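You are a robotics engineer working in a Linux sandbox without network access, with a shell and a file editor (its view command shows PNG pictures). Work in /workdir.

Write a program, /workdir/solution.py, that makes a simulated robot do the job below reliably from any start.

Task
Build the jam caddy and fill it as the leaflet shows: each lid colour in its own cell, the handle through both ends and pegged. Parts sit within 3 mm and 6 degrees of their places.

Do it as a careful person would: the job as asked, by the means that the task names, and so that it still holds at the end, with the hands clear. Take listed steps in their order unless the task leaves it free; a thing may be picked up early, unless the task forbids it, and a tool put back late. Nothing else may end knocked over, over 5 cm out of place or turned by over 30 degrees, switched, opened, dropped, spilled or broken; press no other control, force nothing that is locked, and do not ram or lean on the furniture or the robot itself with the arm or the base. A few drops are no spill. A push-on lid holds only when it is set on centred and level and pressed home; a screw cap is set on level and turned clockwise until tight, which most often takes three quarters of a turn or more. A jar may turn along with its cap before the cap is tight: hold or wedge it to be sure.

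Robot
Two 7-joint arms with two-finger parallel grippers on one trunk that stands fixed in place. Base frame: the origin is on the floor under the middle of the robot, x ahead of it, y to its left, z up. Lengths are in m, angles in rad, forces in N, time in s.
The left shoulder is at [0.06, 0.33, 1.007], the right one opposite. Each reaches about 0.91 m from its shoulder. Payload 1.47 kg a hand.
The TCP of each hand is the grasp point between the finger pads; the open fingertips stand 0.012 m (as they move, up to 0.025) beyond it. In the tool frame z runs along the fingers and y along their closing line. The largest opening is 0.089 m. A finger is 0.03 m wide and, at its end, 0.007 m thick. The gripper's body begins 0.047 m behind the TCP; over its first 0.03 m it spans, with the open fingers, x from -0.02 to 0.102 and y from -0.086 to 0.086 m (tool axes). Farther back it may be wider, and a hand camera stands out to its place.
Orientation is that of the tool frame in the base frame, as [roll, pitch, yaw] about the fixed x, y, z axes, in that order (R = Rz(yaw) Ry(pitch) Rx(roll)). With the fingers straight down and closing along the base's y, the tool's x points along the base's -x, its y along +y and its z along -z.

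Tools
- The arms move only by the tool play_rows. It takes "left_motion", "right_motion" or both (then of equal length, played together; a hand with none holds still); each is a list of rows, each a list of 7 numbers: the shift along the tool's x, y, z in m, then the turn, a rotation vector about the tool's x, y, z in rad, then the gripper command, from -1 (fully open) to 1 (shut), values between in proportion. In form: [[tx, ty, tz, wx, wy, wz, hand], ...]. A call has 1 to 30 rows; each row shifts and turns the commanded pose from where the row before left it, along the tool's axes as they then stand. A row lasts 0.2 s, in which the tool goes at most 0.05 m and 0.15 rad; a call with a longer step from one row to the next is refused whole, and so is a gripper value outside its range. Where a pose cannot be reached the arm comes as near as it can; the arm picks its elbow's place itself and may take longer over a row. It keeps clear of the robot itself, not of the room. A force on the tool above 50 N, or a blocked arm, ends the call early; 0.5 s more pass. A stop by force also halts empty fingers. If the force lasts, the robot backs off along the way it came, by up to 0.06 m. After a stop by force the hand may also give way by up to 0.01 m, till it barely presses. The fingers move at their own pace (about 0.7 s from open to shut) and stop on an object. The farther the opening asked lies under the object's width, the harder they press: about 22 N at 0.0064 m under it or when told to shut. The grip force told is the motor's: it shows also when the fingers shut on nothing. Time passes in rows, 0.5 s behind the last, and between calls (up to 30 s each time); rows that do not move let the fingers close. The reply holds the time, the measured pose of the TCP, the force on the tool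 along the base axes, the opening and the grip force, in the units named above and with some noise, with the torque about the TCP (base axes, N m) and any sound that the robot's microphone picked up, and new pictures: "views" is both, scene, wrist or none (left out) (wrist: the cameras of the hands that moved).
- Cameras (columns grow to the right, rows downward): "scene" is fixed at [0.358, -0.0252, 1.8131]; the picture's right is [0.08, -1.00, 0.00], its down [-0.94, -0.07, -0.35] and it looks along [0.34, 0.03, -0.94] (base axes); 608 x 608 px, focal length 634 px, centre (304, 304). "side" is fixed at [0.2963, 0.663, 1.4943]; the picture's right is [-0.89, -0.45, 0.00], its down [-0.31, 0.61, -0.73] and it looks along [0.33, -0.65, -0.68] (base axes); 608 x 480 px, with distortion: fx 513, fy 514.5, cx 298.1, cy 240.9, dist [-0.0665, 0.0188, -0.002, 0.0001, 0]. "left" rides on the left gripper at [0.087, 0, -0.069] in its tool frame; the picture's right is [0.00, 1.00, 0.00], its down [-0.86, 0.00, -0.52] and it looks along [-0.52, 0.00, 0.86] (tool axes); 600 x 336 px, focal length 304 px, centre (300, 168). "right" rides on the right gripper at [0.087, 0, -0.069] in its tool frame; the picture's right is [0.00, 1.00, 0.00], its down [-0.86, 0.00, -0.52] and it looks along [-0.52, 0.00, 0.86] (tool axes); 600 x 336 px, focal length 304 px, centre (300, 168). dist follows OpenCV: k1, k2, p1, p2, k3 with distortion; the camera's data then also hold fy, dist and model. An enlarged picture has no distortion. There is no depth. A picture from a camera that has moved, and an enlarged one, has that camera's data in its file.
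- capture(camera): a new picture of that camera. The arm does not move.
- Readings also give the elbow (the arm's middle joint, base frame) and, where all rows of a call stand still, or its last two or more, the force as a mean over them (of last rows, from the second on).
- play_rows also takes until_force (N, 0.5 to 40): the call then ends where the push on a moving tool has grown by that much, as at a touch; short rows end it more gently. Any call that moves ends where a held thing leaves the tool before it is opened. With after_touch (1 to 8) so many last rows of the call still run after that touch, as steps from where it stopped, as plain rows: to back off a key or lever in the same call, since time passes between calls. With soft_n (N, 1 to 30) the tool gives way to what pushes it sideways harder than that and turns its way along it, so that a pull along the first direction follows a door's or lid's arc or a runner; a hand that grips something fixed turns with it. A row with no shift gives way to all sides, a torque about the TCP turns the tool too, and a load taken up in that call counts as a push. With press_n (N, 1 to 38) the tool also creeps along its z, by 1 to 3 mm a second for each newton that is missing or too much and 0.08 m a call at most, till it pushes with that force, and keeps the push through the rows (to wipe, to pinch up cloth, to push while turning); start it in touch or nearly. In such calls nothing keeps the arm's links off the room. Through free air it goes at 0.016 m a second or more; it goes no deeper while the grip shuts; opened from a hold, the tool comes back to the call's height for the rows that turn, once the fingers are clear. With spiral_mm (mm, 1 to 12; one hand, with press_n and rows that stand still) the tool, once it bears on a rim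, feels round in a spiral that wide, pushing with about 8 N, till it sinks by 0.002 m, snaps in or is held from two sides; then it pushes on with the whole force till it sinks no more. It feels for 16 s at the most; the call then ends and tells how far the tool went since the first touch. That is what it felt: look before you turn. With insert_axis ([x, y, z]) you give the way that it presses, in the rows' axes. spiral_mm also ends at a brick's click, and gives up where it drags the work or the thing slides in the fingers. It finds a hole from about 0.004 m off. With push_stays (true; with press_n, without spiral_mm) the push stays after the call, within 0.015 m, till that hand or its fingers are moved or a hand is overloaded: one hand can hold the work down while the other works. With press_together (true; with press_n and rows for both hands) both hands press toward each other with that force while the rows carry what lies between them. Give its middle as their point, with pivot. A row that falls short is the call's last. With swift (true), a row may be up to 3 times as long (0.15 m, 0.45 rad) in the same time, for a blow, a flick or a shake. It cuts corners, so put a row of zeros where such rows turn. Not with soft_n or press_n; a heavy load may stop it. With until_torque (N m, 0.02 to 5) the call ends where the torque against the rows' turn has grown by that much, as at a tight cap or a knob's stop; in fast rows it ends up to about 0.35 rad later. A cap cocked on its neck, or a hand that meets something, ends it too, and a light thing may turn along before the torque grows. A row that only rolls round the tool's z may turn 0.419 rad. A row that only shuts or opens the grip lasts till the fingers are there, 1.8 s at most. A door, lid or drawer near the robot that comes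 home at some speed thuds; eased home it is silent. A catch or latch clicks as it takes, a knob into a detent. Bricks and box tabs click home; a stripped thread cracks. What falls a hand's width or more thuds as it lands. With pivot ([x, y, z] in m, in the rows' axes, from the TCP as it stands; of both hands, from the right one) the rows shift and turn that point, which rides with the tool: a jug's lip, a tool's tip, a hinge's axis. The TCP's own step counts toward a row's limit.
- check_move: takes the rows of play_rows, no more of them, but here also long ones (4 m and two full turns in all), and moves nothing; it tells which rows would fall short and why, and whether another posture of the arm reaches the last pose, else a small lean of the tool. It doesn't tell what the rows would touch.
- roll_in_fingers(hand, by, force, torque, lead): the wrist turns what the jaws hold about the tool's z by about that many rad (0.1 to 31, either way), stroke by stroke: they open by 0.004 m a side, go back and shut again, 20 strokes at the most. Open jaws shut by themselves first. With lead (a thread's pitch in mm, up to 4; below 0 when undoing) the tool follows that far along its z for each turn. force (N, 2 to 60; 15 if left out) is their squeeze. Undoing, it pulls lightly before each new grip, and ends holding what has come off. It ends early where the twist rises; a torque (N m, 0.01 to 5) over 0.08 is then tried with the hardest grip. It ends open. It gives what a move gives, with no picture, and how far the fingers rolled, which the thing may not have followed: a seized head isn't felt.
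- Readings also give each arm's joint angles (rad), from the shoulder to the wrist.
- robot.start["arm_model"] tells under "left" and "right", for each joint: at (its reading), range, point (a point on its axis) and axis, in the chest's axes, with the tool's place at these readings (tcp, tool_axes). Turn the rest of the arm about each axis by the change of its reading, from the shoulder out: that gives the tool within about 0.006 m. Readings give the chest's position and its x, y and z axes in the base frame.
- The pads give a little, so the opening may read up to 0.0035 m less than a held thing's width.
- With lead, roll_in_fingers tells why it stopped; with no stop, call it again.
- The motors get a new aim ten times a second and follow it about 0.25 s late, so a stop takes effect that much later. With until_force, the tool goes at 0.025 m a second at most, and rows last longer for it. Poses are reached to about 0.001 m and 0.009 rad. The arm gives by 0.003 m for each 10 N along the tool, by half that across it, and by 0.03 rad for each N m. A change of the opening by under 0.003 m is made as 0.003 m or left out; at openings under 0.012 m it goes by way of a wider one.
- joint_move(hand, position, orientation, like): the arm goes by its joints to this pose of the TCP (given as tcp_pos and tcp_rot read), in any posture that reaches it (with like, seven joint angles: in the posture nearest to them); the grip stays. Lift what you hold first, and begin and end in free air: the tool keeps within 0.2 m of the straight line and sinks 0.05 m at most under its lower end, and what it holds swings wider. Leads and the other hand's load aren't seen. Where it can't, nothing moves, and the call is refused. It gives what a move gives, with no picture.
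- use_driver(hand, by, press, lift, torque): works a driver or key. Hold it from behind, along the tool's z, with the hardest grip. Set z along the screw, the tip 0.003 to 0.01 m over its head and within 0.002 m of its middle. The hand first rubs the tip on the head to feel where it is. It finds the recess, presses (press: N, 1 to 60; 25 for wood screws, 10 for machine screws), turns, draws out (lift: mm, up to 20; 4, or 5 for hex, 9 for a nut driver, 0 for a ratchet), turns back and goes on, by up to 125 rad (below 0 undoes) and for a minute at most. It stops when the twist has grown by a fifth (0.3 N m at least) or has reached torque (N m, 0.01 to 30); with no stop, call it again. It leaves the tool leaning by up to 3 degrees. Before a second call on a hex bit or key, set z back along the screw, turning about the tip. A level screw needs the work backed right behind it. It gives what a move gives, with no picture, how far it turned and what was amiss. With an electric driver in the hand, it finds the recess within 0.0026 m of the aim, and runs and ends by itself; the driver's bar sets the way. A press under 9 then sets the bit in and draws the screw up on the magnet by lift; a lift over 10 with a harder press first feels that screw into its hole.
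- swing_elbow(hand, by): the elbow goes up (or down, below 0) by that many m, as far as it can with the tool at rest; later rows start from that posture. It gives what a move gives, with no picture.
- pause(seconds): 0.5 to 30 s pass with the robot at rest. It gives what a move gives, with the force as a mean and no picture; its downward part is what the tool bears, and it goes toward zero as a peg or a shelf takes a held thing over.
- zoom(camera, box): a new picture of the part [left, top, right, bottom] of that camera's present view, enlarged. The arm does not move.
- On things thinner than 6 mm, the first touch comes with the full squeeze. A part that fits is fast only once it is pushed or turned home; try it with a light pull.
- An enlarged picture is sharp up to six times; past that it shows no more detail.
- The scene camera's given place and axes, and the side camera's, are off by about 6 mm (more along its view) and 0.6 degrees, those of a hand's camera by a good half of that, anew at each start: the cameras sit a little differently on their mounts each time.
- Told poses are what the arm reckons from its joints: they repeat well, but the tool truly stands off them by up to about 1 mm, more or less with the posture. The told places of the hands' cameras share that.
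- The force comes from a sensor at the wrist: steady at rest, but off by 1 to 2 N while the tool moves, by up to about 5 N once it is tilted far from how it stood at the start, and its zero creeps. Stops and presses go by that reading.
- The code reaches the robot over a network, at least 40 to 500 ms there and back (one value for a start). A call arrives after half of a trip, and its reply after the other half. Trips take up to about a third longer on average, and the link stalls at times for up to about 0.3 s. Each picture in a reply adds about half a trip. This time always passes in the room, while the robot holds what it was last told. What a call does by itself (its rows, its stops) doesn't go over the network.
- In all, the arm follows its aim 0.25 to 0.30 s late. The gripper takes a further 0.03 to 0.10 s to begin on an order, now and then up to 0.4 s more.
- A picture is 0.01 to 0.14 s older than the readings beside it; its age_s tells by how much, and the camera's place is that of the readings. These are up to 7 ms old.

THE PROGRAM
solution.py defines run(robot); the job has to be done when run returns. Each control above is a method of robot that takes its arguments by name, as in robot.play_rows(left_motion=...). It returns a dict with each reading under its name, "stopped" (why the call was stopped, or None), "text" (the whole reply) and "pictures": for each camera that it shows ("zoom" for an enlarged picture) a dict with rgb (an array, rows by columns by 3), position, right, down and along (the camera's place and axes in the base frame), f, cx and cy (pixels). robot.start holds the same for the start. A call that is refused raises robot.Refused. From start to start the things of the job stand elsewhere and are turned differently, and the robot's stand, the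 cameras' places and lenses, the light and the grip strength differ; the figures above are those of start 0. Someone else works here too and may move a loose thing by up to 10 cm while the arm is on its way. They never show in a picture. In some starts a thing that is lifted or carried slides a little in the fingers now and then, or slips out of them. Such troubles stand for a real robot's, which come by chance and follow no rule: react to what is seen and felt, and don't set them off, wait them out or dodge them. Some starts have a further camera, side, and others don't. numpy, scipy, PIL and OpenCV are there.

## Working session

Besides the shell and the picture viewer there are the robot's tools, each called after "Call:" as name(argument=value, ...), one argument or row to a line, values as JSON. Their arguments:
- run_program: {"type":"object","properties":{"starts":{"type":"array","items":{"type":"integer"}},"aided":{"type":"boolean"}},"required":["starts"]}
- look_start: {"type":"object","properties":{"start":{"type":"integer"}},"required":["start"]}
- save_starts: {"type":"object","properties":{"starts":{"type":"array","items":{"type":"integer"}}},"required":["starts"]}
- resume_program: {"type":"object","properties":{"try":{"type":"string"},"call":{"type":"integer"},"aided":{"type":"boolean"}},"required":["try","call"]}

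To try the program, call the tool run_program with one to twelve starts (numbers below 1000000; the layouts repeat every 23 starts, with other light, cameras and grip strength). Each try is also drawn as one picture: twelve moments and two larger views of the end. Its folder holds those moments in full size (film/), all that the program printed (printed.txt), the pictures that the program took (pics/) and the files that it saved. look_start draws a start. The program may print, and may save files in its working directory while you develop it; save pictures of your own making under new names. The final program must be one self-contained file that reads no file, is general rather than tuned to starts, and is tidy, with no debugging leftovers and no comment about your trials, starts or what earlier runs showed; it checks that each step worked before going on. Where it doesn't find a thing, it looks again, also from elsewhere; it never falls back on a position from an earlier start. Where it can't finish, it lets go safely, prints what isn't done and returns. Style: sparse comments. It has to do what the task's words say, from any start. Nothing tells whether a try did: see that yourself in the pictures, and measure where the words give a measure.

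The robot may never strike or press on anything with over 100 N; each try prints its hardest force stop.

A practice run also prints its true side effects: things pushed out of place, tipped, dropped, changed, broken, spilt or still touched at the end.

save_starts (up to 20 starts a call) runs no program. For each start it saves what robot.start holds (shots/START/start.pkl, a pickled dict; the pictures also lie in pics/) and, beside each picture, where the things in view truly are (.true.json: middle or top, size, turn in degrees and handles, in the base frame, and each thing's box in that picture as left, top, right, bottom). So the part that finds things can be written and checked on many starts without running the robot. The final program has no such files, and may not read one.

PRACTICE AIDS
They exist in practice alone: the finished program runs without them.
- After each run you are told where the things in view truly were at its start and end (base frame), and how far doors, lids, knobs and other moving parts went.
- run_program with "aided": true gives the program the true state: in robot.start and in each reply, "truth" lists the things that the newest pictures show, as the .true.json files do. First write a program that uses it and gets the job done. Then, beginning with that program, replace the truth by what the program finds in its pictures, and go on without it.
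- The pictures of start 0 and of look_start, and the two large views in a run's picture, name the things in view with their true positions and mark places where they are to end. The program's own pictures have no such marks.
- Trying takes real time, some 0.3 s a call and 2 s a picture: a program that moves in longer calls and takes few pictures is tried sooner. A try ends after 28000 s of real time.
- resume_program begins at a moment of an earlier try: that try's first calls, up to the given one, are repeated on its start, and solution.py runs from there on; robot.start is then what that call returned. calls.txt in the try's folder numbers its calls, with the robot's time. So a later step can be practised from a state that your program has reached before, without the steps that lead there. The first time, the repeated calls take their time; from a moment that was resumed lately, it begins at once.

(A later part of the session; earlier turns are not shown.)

```bash
cd /workdir; ls; ls runs | tail -60 | tr '\n' ' '; df -h . | tail -1; wc -l src/* solution.py
```

```text
build.sh
dev
fit001.pkl
keep
pics
runs
shots
solution.py
src
start0
030_start128 030_start129 030_start130 030_start131 030_start132 030_start138 030_start139 030_start140 030_start141 030_start142 030_start143 031_start144 031_start145 031_start146 031_start147 031_start148 031_start149 031_start150 031_start151 031_start152 031_start153 036_start149 036_start194 036_start200 036_start243 036_start256 036_start257 036_start258 036_start262 036_start265 036_start281 036_start37 036_start39 037_start154 037_start155 037_start161 037_start162 037_start163 037_start164 037_start165 037_start166 037_start167 037_start168 037_start169 037_start170 038_start164 039_start164 040_start171 040_start172 040_start173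 040_start174 040_start175 040_start176 040_start177 040_start178 040_start184 040_start185 040_start186 040_start187 041_start185 /dev/vda        252G   11G   71G  13% /
   267 src/1_geometry.py
   347 src/2_vision.py
   209 src/3_arm.py
   216 src/4_world.py
   936 src/5_job.py
   276 src/9_dev.py
  1975 solution.py
  4226 total
```

```bash
cd /workdir; cat src/5_job.py | head -480
```

```text
# ---------------------------------------------------------------- grasps

# Width between the pads, then the choices: fingertip height, offset along the thing, lean of the hand.
GRASPS = {
    "slat": (6.8, (15,), (0,), (25, 20, 15, 30)),
    "long divider": (11.8, (15,), (0, -8), (20, 15, 25)),
    "short divider": (5.8, (15,), (31, 27, 35), (20, 15, 25)),
    "jar": (45.0, (43, 46, 48), (0,), (10, 0, 20)),
    "handle": (16.0, (-2, 2), (95,), (10, 0, 20)),
    "peg": (14.0, (24, 26), (0, 6, 11), (20, 10, 15)),
}
TOP, FLANK, BOTTOM = 0, 1, 2


def grasp(width, height, offset, lean):
    """The tool's pose in the axes of a thing that it pinches across x."""
    height += 15.5 * np.sin(np.radians(abs(lean)))
    return shift(0, offset, height) @ tool(90, lean) @ shift(z=-tip_reach(width))


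def grasps(kind, side):
    """The width and the tool's pose, in the thing's axes, of each grasp from that side of it."""
    if side == TOP:
        width, *choices = GRASPS[kind]
        return [(width, grasp(width, *choice)) for choice in itertools.product(*choices)]
    if kind in ROUND:
        width, height, depth = (46.0, 19, 10) if kind == "jar" else (6.0, 1, 3)
        return [(width, shift(z=height) @ tool(90, s * 90 + lean) @ shift(z=depth - tip_reach(width)))
                for lean in (0, 12, -12) for s in BOTH if side == FLANK]
    thick, length, high = np.ptp(SHAPES[kind].corners, axis=0)
    width, depth = (high, thick) if side == FLANK else (thick, high)
    return [(width, shift(z=high / 2) @ turn(y=s * 90 * side) @ grasp(width, max(1 - depth / 2, -8), offset, lean))
            for offset in (length / 2 - 17, 17 - length / 2, 0) for lean in (0, 10) for s in BOTH]


def spins(kind):
    """The turns that leave a thing looking the same."""
    return [turn(z=a) for a in range(0, 360, 15 if kind in ROUND else 180)]


def cheapest(options):
    return min(options, key=lambda option: option[0], default=(np.inf,))


def cramped(room):
    return (max(0, 5 - room) / 1.6) ** 2


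# ---------------------------------------------------------------- the job

# Heights over its goal: where a thing is aimed from, and where it meets a rim.
RIMS = {"slat": (42, 38), "long divider": (42, 38), "short divider": (38, 34), "jar": (44, 36), "peg": (34, 21)}
# How far short of its goal a thing is first let go.
SHORT = {"handle": (0, -18, 0), "peg": (0, 0, 10)}
NUDGES = ((1, 0), (-1, 0), (0, 1), (0, -1), (1, 1), (-1, -1), (-1, 1), (1, -1), (2, 0), (-2, 0), (0, 2), (0, -2))
# The six ranges over which a thing may have slid: in the fingers, and in the caddy.
SLIDES = {kind: (0, span(21, 1.5), span(14, 2), 0 if kind == "jar" else span(14, 2), 0, 0) for kind in GRASPS}
PLAY = {"handle": (0, span(14, 1), 0, 0, 0, 0), "peg": (span(8, 2), span(8, 2), np.arange(0, 15, 1.5), 0, 0, 0)}
# The two directions in which the nudges go.
LEVEL, UPRIGHT, AHEAD = np.array([((-1, 0, 0), (0, 1, 0)), ((1, 0, 0), (0, 0, 1)), ((-1, 0, 0), (-0.5, 0, 0))])
TRAVEL_Z = BOARD_Z + PEAK + 25
WORKPLACE = (-180, 0, 0)
USELESS, IN_PLACE = 9.0, 4.0


class Job:
    def __init__(self, robot):
        self.rig = Rig(robot)
        self.hands = self.left, self.right = tuple(self.rig.hands.values())
        self.world, self.racks, self.parts, self.done = [], {}, [], []
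        self.board = self.frame = None
        self.earlier = 3 * [None]

    def other(self, hand):
        return self.right if hand is self.left else self.left

    def nearest_hand(self, point):
        return self.left if point[1] > self.frame.pose[1, 3] else self.right

    def place(self, thing):
        if thing.parent is None:
            return thing.pose
        if isinstance(thing.parent, str):
            return self.rig.hands[thing.parent].pose @ thing.pose
        return self.place(thing.parent) @ thing.pose

    def attach(self, thing, parent):
        pose = self.place(thing)
        thing.pose, thing.parent = inv(self.place(parent)) @ pose if parent else pose, parent

    def lose(self, thing):
        self.attach(thing, None)
        self.world.remove(thing)

    def misfit(self, thing):
        """How far a thing is from its goal, and the spin that brings its axes round to the goal's."""
        off = inv(self.place(thing.base) @ thing.goal) @ self.place(thing)
        spin = turn(z=-(heading(off) if thing.kind in ROUND else 180 * round(heading(off) / 180)))
        return apart(thing.shape, off @ spin, np.eye(4)), spin

    # ------------------------------------------------------------ planning

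    def clearance(self, shape, T, thing=None):
        """The room round a shape at T. The board's height is well known, so it may come closer."""
        return min(gap(shape, T, SURROUNDINGS, self.board.pose),
                   *(gap(shape, T, o.shape, self.place(o)) + 3 * (o is self.board) for o in self.world if o is not thing))

    def strain(self, hand, T, opening, thing=None):
        """How awkward a pose of the hand is, by reach, wrist, slant, nearness to the wall and clearance."""
        spare, outward = hand.spare_reach(T), -apply(inv(self.board.pose) @ T, (0, 0, -WRIST_BACK))[1]
        cost = sum(max(0, excess) ** 2 for excess in (
            (45 - spare) / 14, (14 - spare) / 2, (abs(hand.wrist_turn(T)) - 95) / 24,
            (abs(heading(T) % 360 - 180) - 140) / 8, (30 - hand.wrist_bend(T)) / 5, (134 - tilt(T)) / 3.5,
            (outward - 400) / 18))
        if cost < USELESS + 6:
            cost += cramped(self.clearance(hand_at(opening), T, thing))
        return cost

    def way_down(self, T, opening, thing):
        """What the freer way down to T adds to its strain, and whether that way is the slanting one."""
        def room(distance, slant=False):
            return self.clearance(hand_at(opening), withdrawn(T, distance, slant), thing)

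        return min((max(0, cramped(min(room(d, slant) for d in range(15, 140, 15))) - cramped(room(0))) + slant / 2, slant)
                   for slant in (False, True))

    def easiest(self, picks, play, limit, thing=None):
        """The cheapest (cost, hand, width, tool) under the limit, with strain and way down counted in, and its slant."""
        best = (limit,)
        for cost, hand, width, T in sorted(picks, key=lambda pick: pick[0]):
            if cost < best[0]:
                cost += self.strain(hand, T, width + play, thing)
            if cost < best[0]:
                detour, slant = self.way_down(T, width + play, thing)
                best = cheapest([best, (cost + detour, hand, width, T, slant)])
        return best

    def post(self, hand, thing):
        """Where the hand's camera sees the other hand set the thing in."""
        if thing.kind == "peg":
            end = apply(self.frame.pose, (0, thing.goal[1, 3], PEAK))
            return camera_at(end + (-30, 240 * hand.sign, 150), end - 20 * UP, -85 * hand.sign)
        aside = hand.sign * (70 if thing.kind == "short divider" else np.clip(1.4 * thing.goal[1, 3] * hand.sign, 0, 140))
        middle = self.frame.pose[:3, 3]
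        return camera_at(middle + (-140, 210 * hand.sign + aside, 275), middle + (0, aside / 2, 60), -70 * hand.sign)

    def ending(self, hand, thing, width, H):
        """The strain of setting the thing in with this grasp, its goal spun to suit, and the tool there."""
        options, post = [], self.post(self.other(hand), thing)
        for goal in (thing.goal @ spin for spin in spins(thing.kind)):
            T = self.place(thing.base) @ shift(*SHORT.get(thing.kind, (0, 0, 0))) @ goal @ H
            cost = self.strain(hand, T, width + 8, thing)
            if thing.kind == "handle" and (hand is self.left or (goal @ H)[1, 3] > -80):
                cost = np.inf
            if thing.kind == "peg":  # It can tip between the pads, so it is best watched along their closing line.
                cost += (3 - 3 * abs(T[1, 1])) ** 2
            if cost < USELESS:
                room = min(gap(hand_at(OPEN), raised(T, z), hand_at(OPEN), post) for z in (50, 110))
                cost += (max(0, 25 - room) / 8) ** 2
            options.append((cost, goal, T))
        return cheapest(options)

    def choose(self, thing):
        """Hand, width, tool, slant and thing in tool for the easiest pick, if possible one that suits the goal too."""
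        hands = sorted(self.hands, key=lambda hand: -hand.sign * (thing.pose[1, 3] - self.frame.pose[1, 3]))
        rolls = (0,) if thing.kind in ROUND else (0, 5, -5)
        for (side, direct), hand in itertools.product(((TOP, 1), (TOP, 0), (FLANK, 0), (BOTTOM, 0)), hands):
            options = []
            for rank, (width, H) in enumerate(grasps(thing.kind, side)):
                end, _, liked = self.ending(hand, thing, width, H) if direct else (0, None, tool(180))
                if end < USELESS:
                    tools = [(roll, thing.pose @ spin @ shift(z=6) @ turn(y=roll) @ shift(z=-6) @ H)
                             for spin in spins(thing.kind) for roll in rolls]
                    picks = [(abs(roll) / 4 + 1 - T[:3, 2] @ liked[:3, 2]
                              + abs(heading(T) % 360 - heading(liked) % 360) / 300, hand, width, T) for roll, T in tools]
                    cost, *pick = self.easiest(picks, 16, USELESS - 1, thing)
                    if pick:
                        options.append((max(cost, end) + 0.3 * min(cost, end) + 0.05 * rank, *pick, inv(H)))
                    if cheapest(options)[0] < 0.6:
                        break
            cost, *best = cheapest(options)
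            if cost < USELESS + 2:
                return best
        return None

    def choose_anyhow(self, thing):
        """The same for any pinch from above, however askew or far off the thing lies."""
        x, y, _ = thing.pose[:3, 2 if thing.kind in ROUND else 1]
        axes = shift(*apply(thing.pose, thing.shape.middle)) @ turn(z=np.degrees(np.arctan2(-x, y)))
        options, skin = [], apply(inv(axes) @ thing.pose, thing.shape.skin)
        pitch, angle = (3, 15) if thing.kind == "peg" else (8, 90)
        places = [(spin, offset) for spin in range(0, 360, angle)
                  for offset in span(apply(turn(z=-spin), skin)[:, 1].max() + 4, pitch)]
        for (spin, offset), roll, lean in itertools.product(places, (0, 15, -15), span(40, 20)):
            centre = turn(z=spin) @ shift(y=offset)
            near = apply(inv(centre), skin)
            near = near[np.abs(near[:, 1]) < 15]
            for height in np.arange(near[:, 2].min() + 1, near[:, 2].mean(), 5) if len(near) else ():
                tip = centre @ shift(z=height + 15.5 * np.sin(np.radians(abs(lean))) + abs(roll) / 3)
                tip = tip @ turn(y=roll) @ tool(90, lean)
                P = apply(inv(tip), skin)
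                within = P[(np.abs(P[:, 0]) < 13) & (P[:, 2] < -2.5), 1]
                touched = P[(np.abs(P[:, 0]) < 18) & (P[:, 2] < 2), 1]
                if len(within) and np.ptp(touched) - 2 < np.ptp(within) < 65:
                    width, middle = np.ptp(within), (within.min() + within.max()) / 2
                    cost = (abs(offset) / 30 + (height - near[:, 2].min()) / 5 + (lean / 30) ** 2 + abs(roll) / 8
                            + min(spin % 180, -spin % 180) / 45 + 2 * (np.ptp(touched) - width) ** 2)
                    options += [(cost + abs(aside) / 8, width, axes @ tip @ shift(0, middle + aside, -tip_reach(width)))
                                for aside in span(4, 4)]
        picks = [(cost + 3 * (hand is not self.nearest_hand(thing.home)), hand, width, T)
                 for cost, width, T in options for hand in self.hands]
        _, *pick = self.easiest(picks, 12, USELESS + 6)
        if not pick:
            raise Trouble(f"there is no way to take the {thing.name}")
        return *pick, inv(pick[2]) @ thing.pose

    def meeting(self, giver, thing):
        """Where the held thing is to be for the other hand to take it, and that hand's width and grasp."""
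        taker, S, options = self.other(giver), inv(thing.pose), []
        middle = shift(self.frame.pose[0, 3], self.frame.pose[1, 3], TRAVEL_Z + 70)
        for side in (TOP, FLANK):
            for rank, (width, plain) in enumerate(grasps(thing.kind, side)):
                end = min(self.ending(taker, thing, width, plain)[0], 20) if side == TOP else 40
                end += rank * (thing.kind == "peg")
                for H in (spin @ plain for spin in spins(thing.kind)):
                    up = -S[:3, 2] - H[:3, 2]
                    room = min(gap(hand_at(giver.opening + 12), S @ shift(z=-a), hand_at(width + 16), H @ shift(z=-b))
                               for a, b in ((0, 0), (0, 35), (35, 0))) if norm(up) > 1.1 else 0
                    if room > 3:
                        ahead = unit(np.cross(H[:3, 2] - S[:3, 2] + (S - H)[:3, 3] / 300, up)) * giver.sign
                        axes = np.eye(4)
                        axes[:3, :3] = ahead, np.cross(unit(up), ahead), unit(up)
                        for angle in span(45, 15):
                            M = middle @ turn(z=angle) @ axes @ shift(*-(S + H)[:3, 3] / 2)
                            cost = max(self.strain(h, M @ G, width, thing) for h, G in ((giver, S), (taker, H)))
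                            if cost < USELESS:
                                options.append((cost + end + (angle / 25) ** 2 + 20 / room, M, width, H))
        return cheapest(options)[1:]

    # ------------------------------------------------------------ moving

    def on_own_side(self, hand, T):
        return hand.sign * (T[1, 3] - self.frame.pose[1, 3]) > 100

    def above(self, hand, T):
        body = [hand_at(0).corners, hand_at(OPEN).corners]
        if hand.load:
            body.append(apply(hand.load.pose, hand.load.shape.corners))
        return hand.within_reach(raised(T, max(0.0, TRAVEL_Z - apply(T, np.vstack(body))[:, 2].min())))

    def roomy(self, hand, T):
        """Whether the hand can come down to T without feeling its way."""
        return tilt(T) > 148 and self.clearance(hand_at(hand.opening), T, hand.load) > 10

    def travel(self, hand, T):
        """Go to T over the top of everything."""
        hand.tuck()
        if apart(hand_at(0), hand.pose, T) < 25:
            hand.move(T)
        else:
            start, stride = self.above(hand, hand.aim), 30 if hand.load else 45
            across = [self.above(hand, S) for S in steps_between(start, self.above(hand, T), 0.9 * stride)]
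            if self.roomy(hand, T) or across[-1][2, 3] < T[2, 3] + 5:
                hand.move(start, *across, T, stride=stride)
            elif hand.move(start, *across, stride=stride):
                hand.move(T, guard=8)
            hand.tuck()
        if norm((hand.pose - T)[:3, 3]) > 1.5:
            hand.feel()
        if norm((hand.pose - T)[:3, 3]) > 15:
            raise Trouble(f"the {hand.side} hand does not get where it is sent")
        hand.aim = shift(*(hand.pose - hand.aim)[:3, 3]) @ hand.aim

    def park(self, hand):
        """Take the hand out of the way, and what it holds to a place over the board."""
        T = shift(400, 150 * hand.sign, 850) @ tool(180 - 90 * hand.sign)
        if hand.load:
            place = apply(self.board.pose, (-170, 230 * hand.sign, 0)) - hand.aim[:3, 3]
            self.travel(hand, self.above(hand, shift(*place) @ hand.aim))
        elif apart(hand_at(0), hand.pose, T) > 20:
            if hand.pose[0, 3] > 500 and abs(hand.joints[6]) < 2.3:
                self.travel(hand, self.above(hand, T))
            elif hand.pose[0, 3] > 500:
                hand.move(raised(hand.aim, max(0.0, 980 - hand.aim[2, 3])), guard=10)
                hand.repose(raised(T, 130))
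            if not hand.repose(T):
                self.travel(hand, T)

    def watch(self, hand, thing):
        T = self.post(hand, thing)
        if apart(hand_at(0), hand.pose, T) > 20:
            self.travel(hand, T)

    # ------------------------------------------------------------ seeing

    def thirds(self):
        """Overlapping pictures of the table, with both hands out of them."""
        for hand in self.hands:
            self.park(hand)
        return [self.rig.look("scene", apply(self.board.pose, box(-280, 80, y - 260, y + 260, 0, 40)))
                for y in span(260, 260)]

    def circle(self, hand, point, sides=4):
        """Pictures of a point from several sides."""
        views = []
        for yaw, lean, distance in ((90, 42, 270), (100, 0, 230), (180, 20, 200), (255, 10, 230))[:sides]:
            T = tool(yaw * hand.sign, lean)
            T = shift(*(point - apply(T @ HAND_CAMERA, (0, 0, distance)))) @ T
            T = self.above(hand, T)
            while gap(hand_at(OPEN), T, SURROUNDINGS, self.board.pose) < 25:
                T = shift(*(10 * unit(np.array([550, 0]) - T[:2, 3]))) @ T
            if hand.wrist_bend(T) > 12:
                self.travel(hand, T)
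                views.append(self.rig.look(hand.side))
        return views

    def survey(self):
        """Find the board and the frame with the scene camera."""
        for hand in self.hands[::-1]:
            self.park(hand)
        self.rig.mounts["scene"].pose = np.eye(4)
        self.board = Thing("board", shift(790, 0, BOARD_Z), "cream")
        _, self.board.pose = match(self.rig.look("scene"), self.board, [], [self.board.pose], 150, span(8, 1), 3.0)[0]
        self.frame = Thing("frame", self.board.pose, "wood")
        self.world = [self.board, self.frame]
        search(self.thirds(), self.frame, self.world)

    def find_parts(self):
        things, views = [Thing(kind, self.frame.pose, colour) for kind, colour in PARTS], self.thirds()
        for thing in things:
            if search(views, thing, self.world):
                self.world.append(thing)
        for thing in things:
            if thing not in self.world:
                self.locate(thing)
        self.racks = {t: Thing("holder", t.pose, shape=HOLDERS[t.kind]) for t in things if t.kind in HOLDERS}
        self.world += self.racks.values()
        self.earlier = views
        return sorted(things, key=lambda thing: thing.pose[0, 3])

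    def read_leaflet(self):
        leaflet = apply(self.board.pose, box(50, 250, -250, 200, 0, 150))
        plan = read_plan(self.rig.look("scene", leaflet), self.board.pose)
        for y in (-100, 0):
            if not plan:
                eye, target = apply(self.board.pose, [(-110, y, 300), (110, y, 60)])
                self.travel(self.right, self.right.within_reach(camera_at(eye, target, 290)))
                plan = read_plan(self.rig.look("right"), self.board.pose)
        if not plan:
            raise Trouble("the leaflet cannot be read")
        return plan

    def calibrate(self, hand, sides):
        """Find how the hand's camera sits, from views of the frame."""
        views = self.circle(hand, self.frame.pose[:3, 3] + 60 * UP, sides)
        self.park(hand)
        if not (views and register(views, self.frame, self.world)):
            raise Trouble("the frame does not match its pictures")

    def calibrate_scene(self):
        """Find how the scene camera sits, and correct what it showed of the board."""
        frame, mount = self.frame, self.rig.mounts["scene"]
        view = self.rig.look("scene", apply(frame.pose, 1.3 * frame.shape.corners))
        error = shift(*(frame.pose - scan([view], frame, self.world, span(45, 1.5), span(45, 1.5), 0, 0, 0, 0))[:3, 3])
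        mount.pose, self.board.pose = inv(view.told) @ error @ view.pose, error @ self.board.pose
        if fit([view], [frame], self.world, {mount: SCENE_MOUNT}, COARSE)[frame][0] < 0.6:
            raise Trouble("the frame does not match its picture")

    def check_frame(self):
        """Find the frame again, and bring it back if it has been moved and its ends are free."""
        frame = self.frame
        view = self.rig.look("scene", apply(frame.pose, box(-180, 180, -210, 210, 0, PEAK)))
        for reach, angle in ((12, 4), (110, 30)):
            start = scan([view], frame, self.world, span(reach, 2), span(reach, 2), 0, 0, 0, span(angle, 1.5))
            if settle([view], frame, self.world, [(frame.pose, FINE), (start, COARSE)], ON_BOARD)[0] > 0.55:
                if all(thing.kind != "handle" for thing in self.done):
                    self.draw_frame_near(20)
                return
        raise Trouble("the frame is not to be seen")

    def glance(self, hand, thing, *reaches):
        """Whether the hand's picture agrees with a loose thing being within one of these reaches of its place."""
        view = self.rig.look(hand.side)
        return hidden(view, thing, self.world) or any(sight(view, thing, self.world, reach) for reach in reaches)

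    def behold(self, hand, thing):
        """Find a loose thing from over it, also if it has been moved."""
        if not self.glance(hand, thing, 30, 130):
            if thing is not self.frame:
                self.lose(thing)
            raise Trouble(f"the {thing.name} is not to be seen")

    def views_round(self, point, sides=4):
        hand = self.nearest_hand(point)
        self.park(self.other(hand))
        views = self.circle(hand, point, sides)
        self.park(hand)
        return views

    def fell_home(self, thing):
        """Whether a thing that was lost just over its goal has dropped into it."""
        goal = self.place(thing.base) @ thing.goal
        if norm((goal - thing.pose)[:3, 3]) > 60:
            return False
        views = self.views_round(apply(goal, thing.shape.middle))
        share, tint = settle(views, thing, self.world, [(goal, FINE)], IN_CADDY)
        return share > 0.7 and tint > 0.4

    def lookouts(self, last):
        """Pictures to search, each with an earlier one if there is any: the scene camera's, then the hands'."""
        yield zip(self.thirds(), self.earlier)
        points = apply(self.board.pose, [(-110, y, 0) for y in (-330, -140, 140, 330)])
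        for point in sorted(points, key=lambda point: norm(point - last)):
            yield [(view, None) for view in self.views_round(point, 2)]

    def locate(self, thing):
        """Search for a thing that has fallen or was not seen, however it lies."""
        last, tried = thing.pose, []
        if thing.base and self.fell_home(thing):
            return self.world.append(thing)
        for pictures in self.lookouts(last[:3, 3]):
            found = [stray for view, before in pictures for stray in strays(view, thing, self.world, before)]
            for _, point, view, pixels in sorted(found, key=lambda stray: -stray[0])[:4]:
                if all(norm(point - other) > 30 for other in tried):
                    tried.append(point)
                    if recognise(self.views_round(point) + [view], thing, self.world, pixels):
                        return self.world.append(thing)
        thing.pose = last
        raise Trouble(f"the {thing.name} is not to be found")

    def recover(self, thing):
        """Find a lost thing, and any loose part that it has struck away."""
        views = self.thirds()
        for part in [part for part in self.parts if part in self.world and part.parent is None]:
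            view = facing(views, part.pose)
            if not (hidden(view, part, self.world) or sight(view, part, self.world)):
                self.world.remove(part)
        self.locate(thing)
        for part in self.parts:
            if part not in self.world:
                with suppress(Trouble):
                    self.locate(part)

    def inspect(self, hand, thing):
        """Measure the frame and a thing held over it or set in it, with three cameras."""
        points = np.vstack([apply(self.place(t), t.shape.corners) for t in (thing, self.frame)])
        views = [self.rig.look(hand.side, None if hand.load else points),
                 self.rig.look(self.other(hand).side, points), self.rig.look("scene", points)]
        free = {self.frame: (2, 2, 0.3, 0, 0, 1.5)}
        if thing.base is not self.frame:
            free[thing.base] = (0.5, 1, 0.5, 0.3, 1, 0.3) if thing.kind == "peg" else (0.5, 0.5, 0.1, 0, 0.5, 0.3)
        free[thing] = IN_CADDY if thing is not hand.load else HANGING if thing.kind == "jar" else IN_HAND
        nudges = dict(zip(views, (OWN_VIEW, FAR_VIEW, FAR_VIEW)))
        for t, spread in free.items():
            starts = [(scan(views, t, self.world, *PLAY[t.kind]), FINE)] if t.kind in PLAY else [(t.pose, COARSE)]
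            if t is hand.load:
                starts = [(t.pose, COARSE), (scan(views, t, self.world, *SLIDES[t.kind]), FINE)]
            settle(views, t, self.world, [(t.pose, FINE), *starts], spread)
            if t is self.frame:
                fit(views, [t], self.world, {t: spread} | nudges)
        tally = fit(views, list(free), self.world, free | nudges)
        if tally[self.frame][0] < 0.5:
            raise Trouble("the frame is not where it was")
        if tally[thing][0] < 0.45:
            raise Trouble(f"the {thing.name} is not where it should be")

    # ------------------------------------------------------------ taking

    def approach(self, hand, thing, width, T, play, slant=False, loosely=False):
        """Look at a loose thing from above and from near by, and pinch it. T is the tool for where it was last seen."""
        planned = thing.pose
        posts = [hand.within_reach(withdrawn(T, distance, slant)) for distance in range(75, 176, 20)]
        self.travel(hand, next((S for S in posts if self.clearance(hand_at(hand.opening), S) > 10), posts[-1]))
        self.behold(hand, thing)
        if thing.kind in ROUND:
            thing.pose = shift(*(thing.pose - planned)[:3, 3]) @ planned
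        if apart(thing.shape, planned, thing.pose) > 20:
            return False
        rack = self.racks.pop(thing, None)
        if rack and norm((rack.pose - thing.pose)[:3, 3]) < 20:
```

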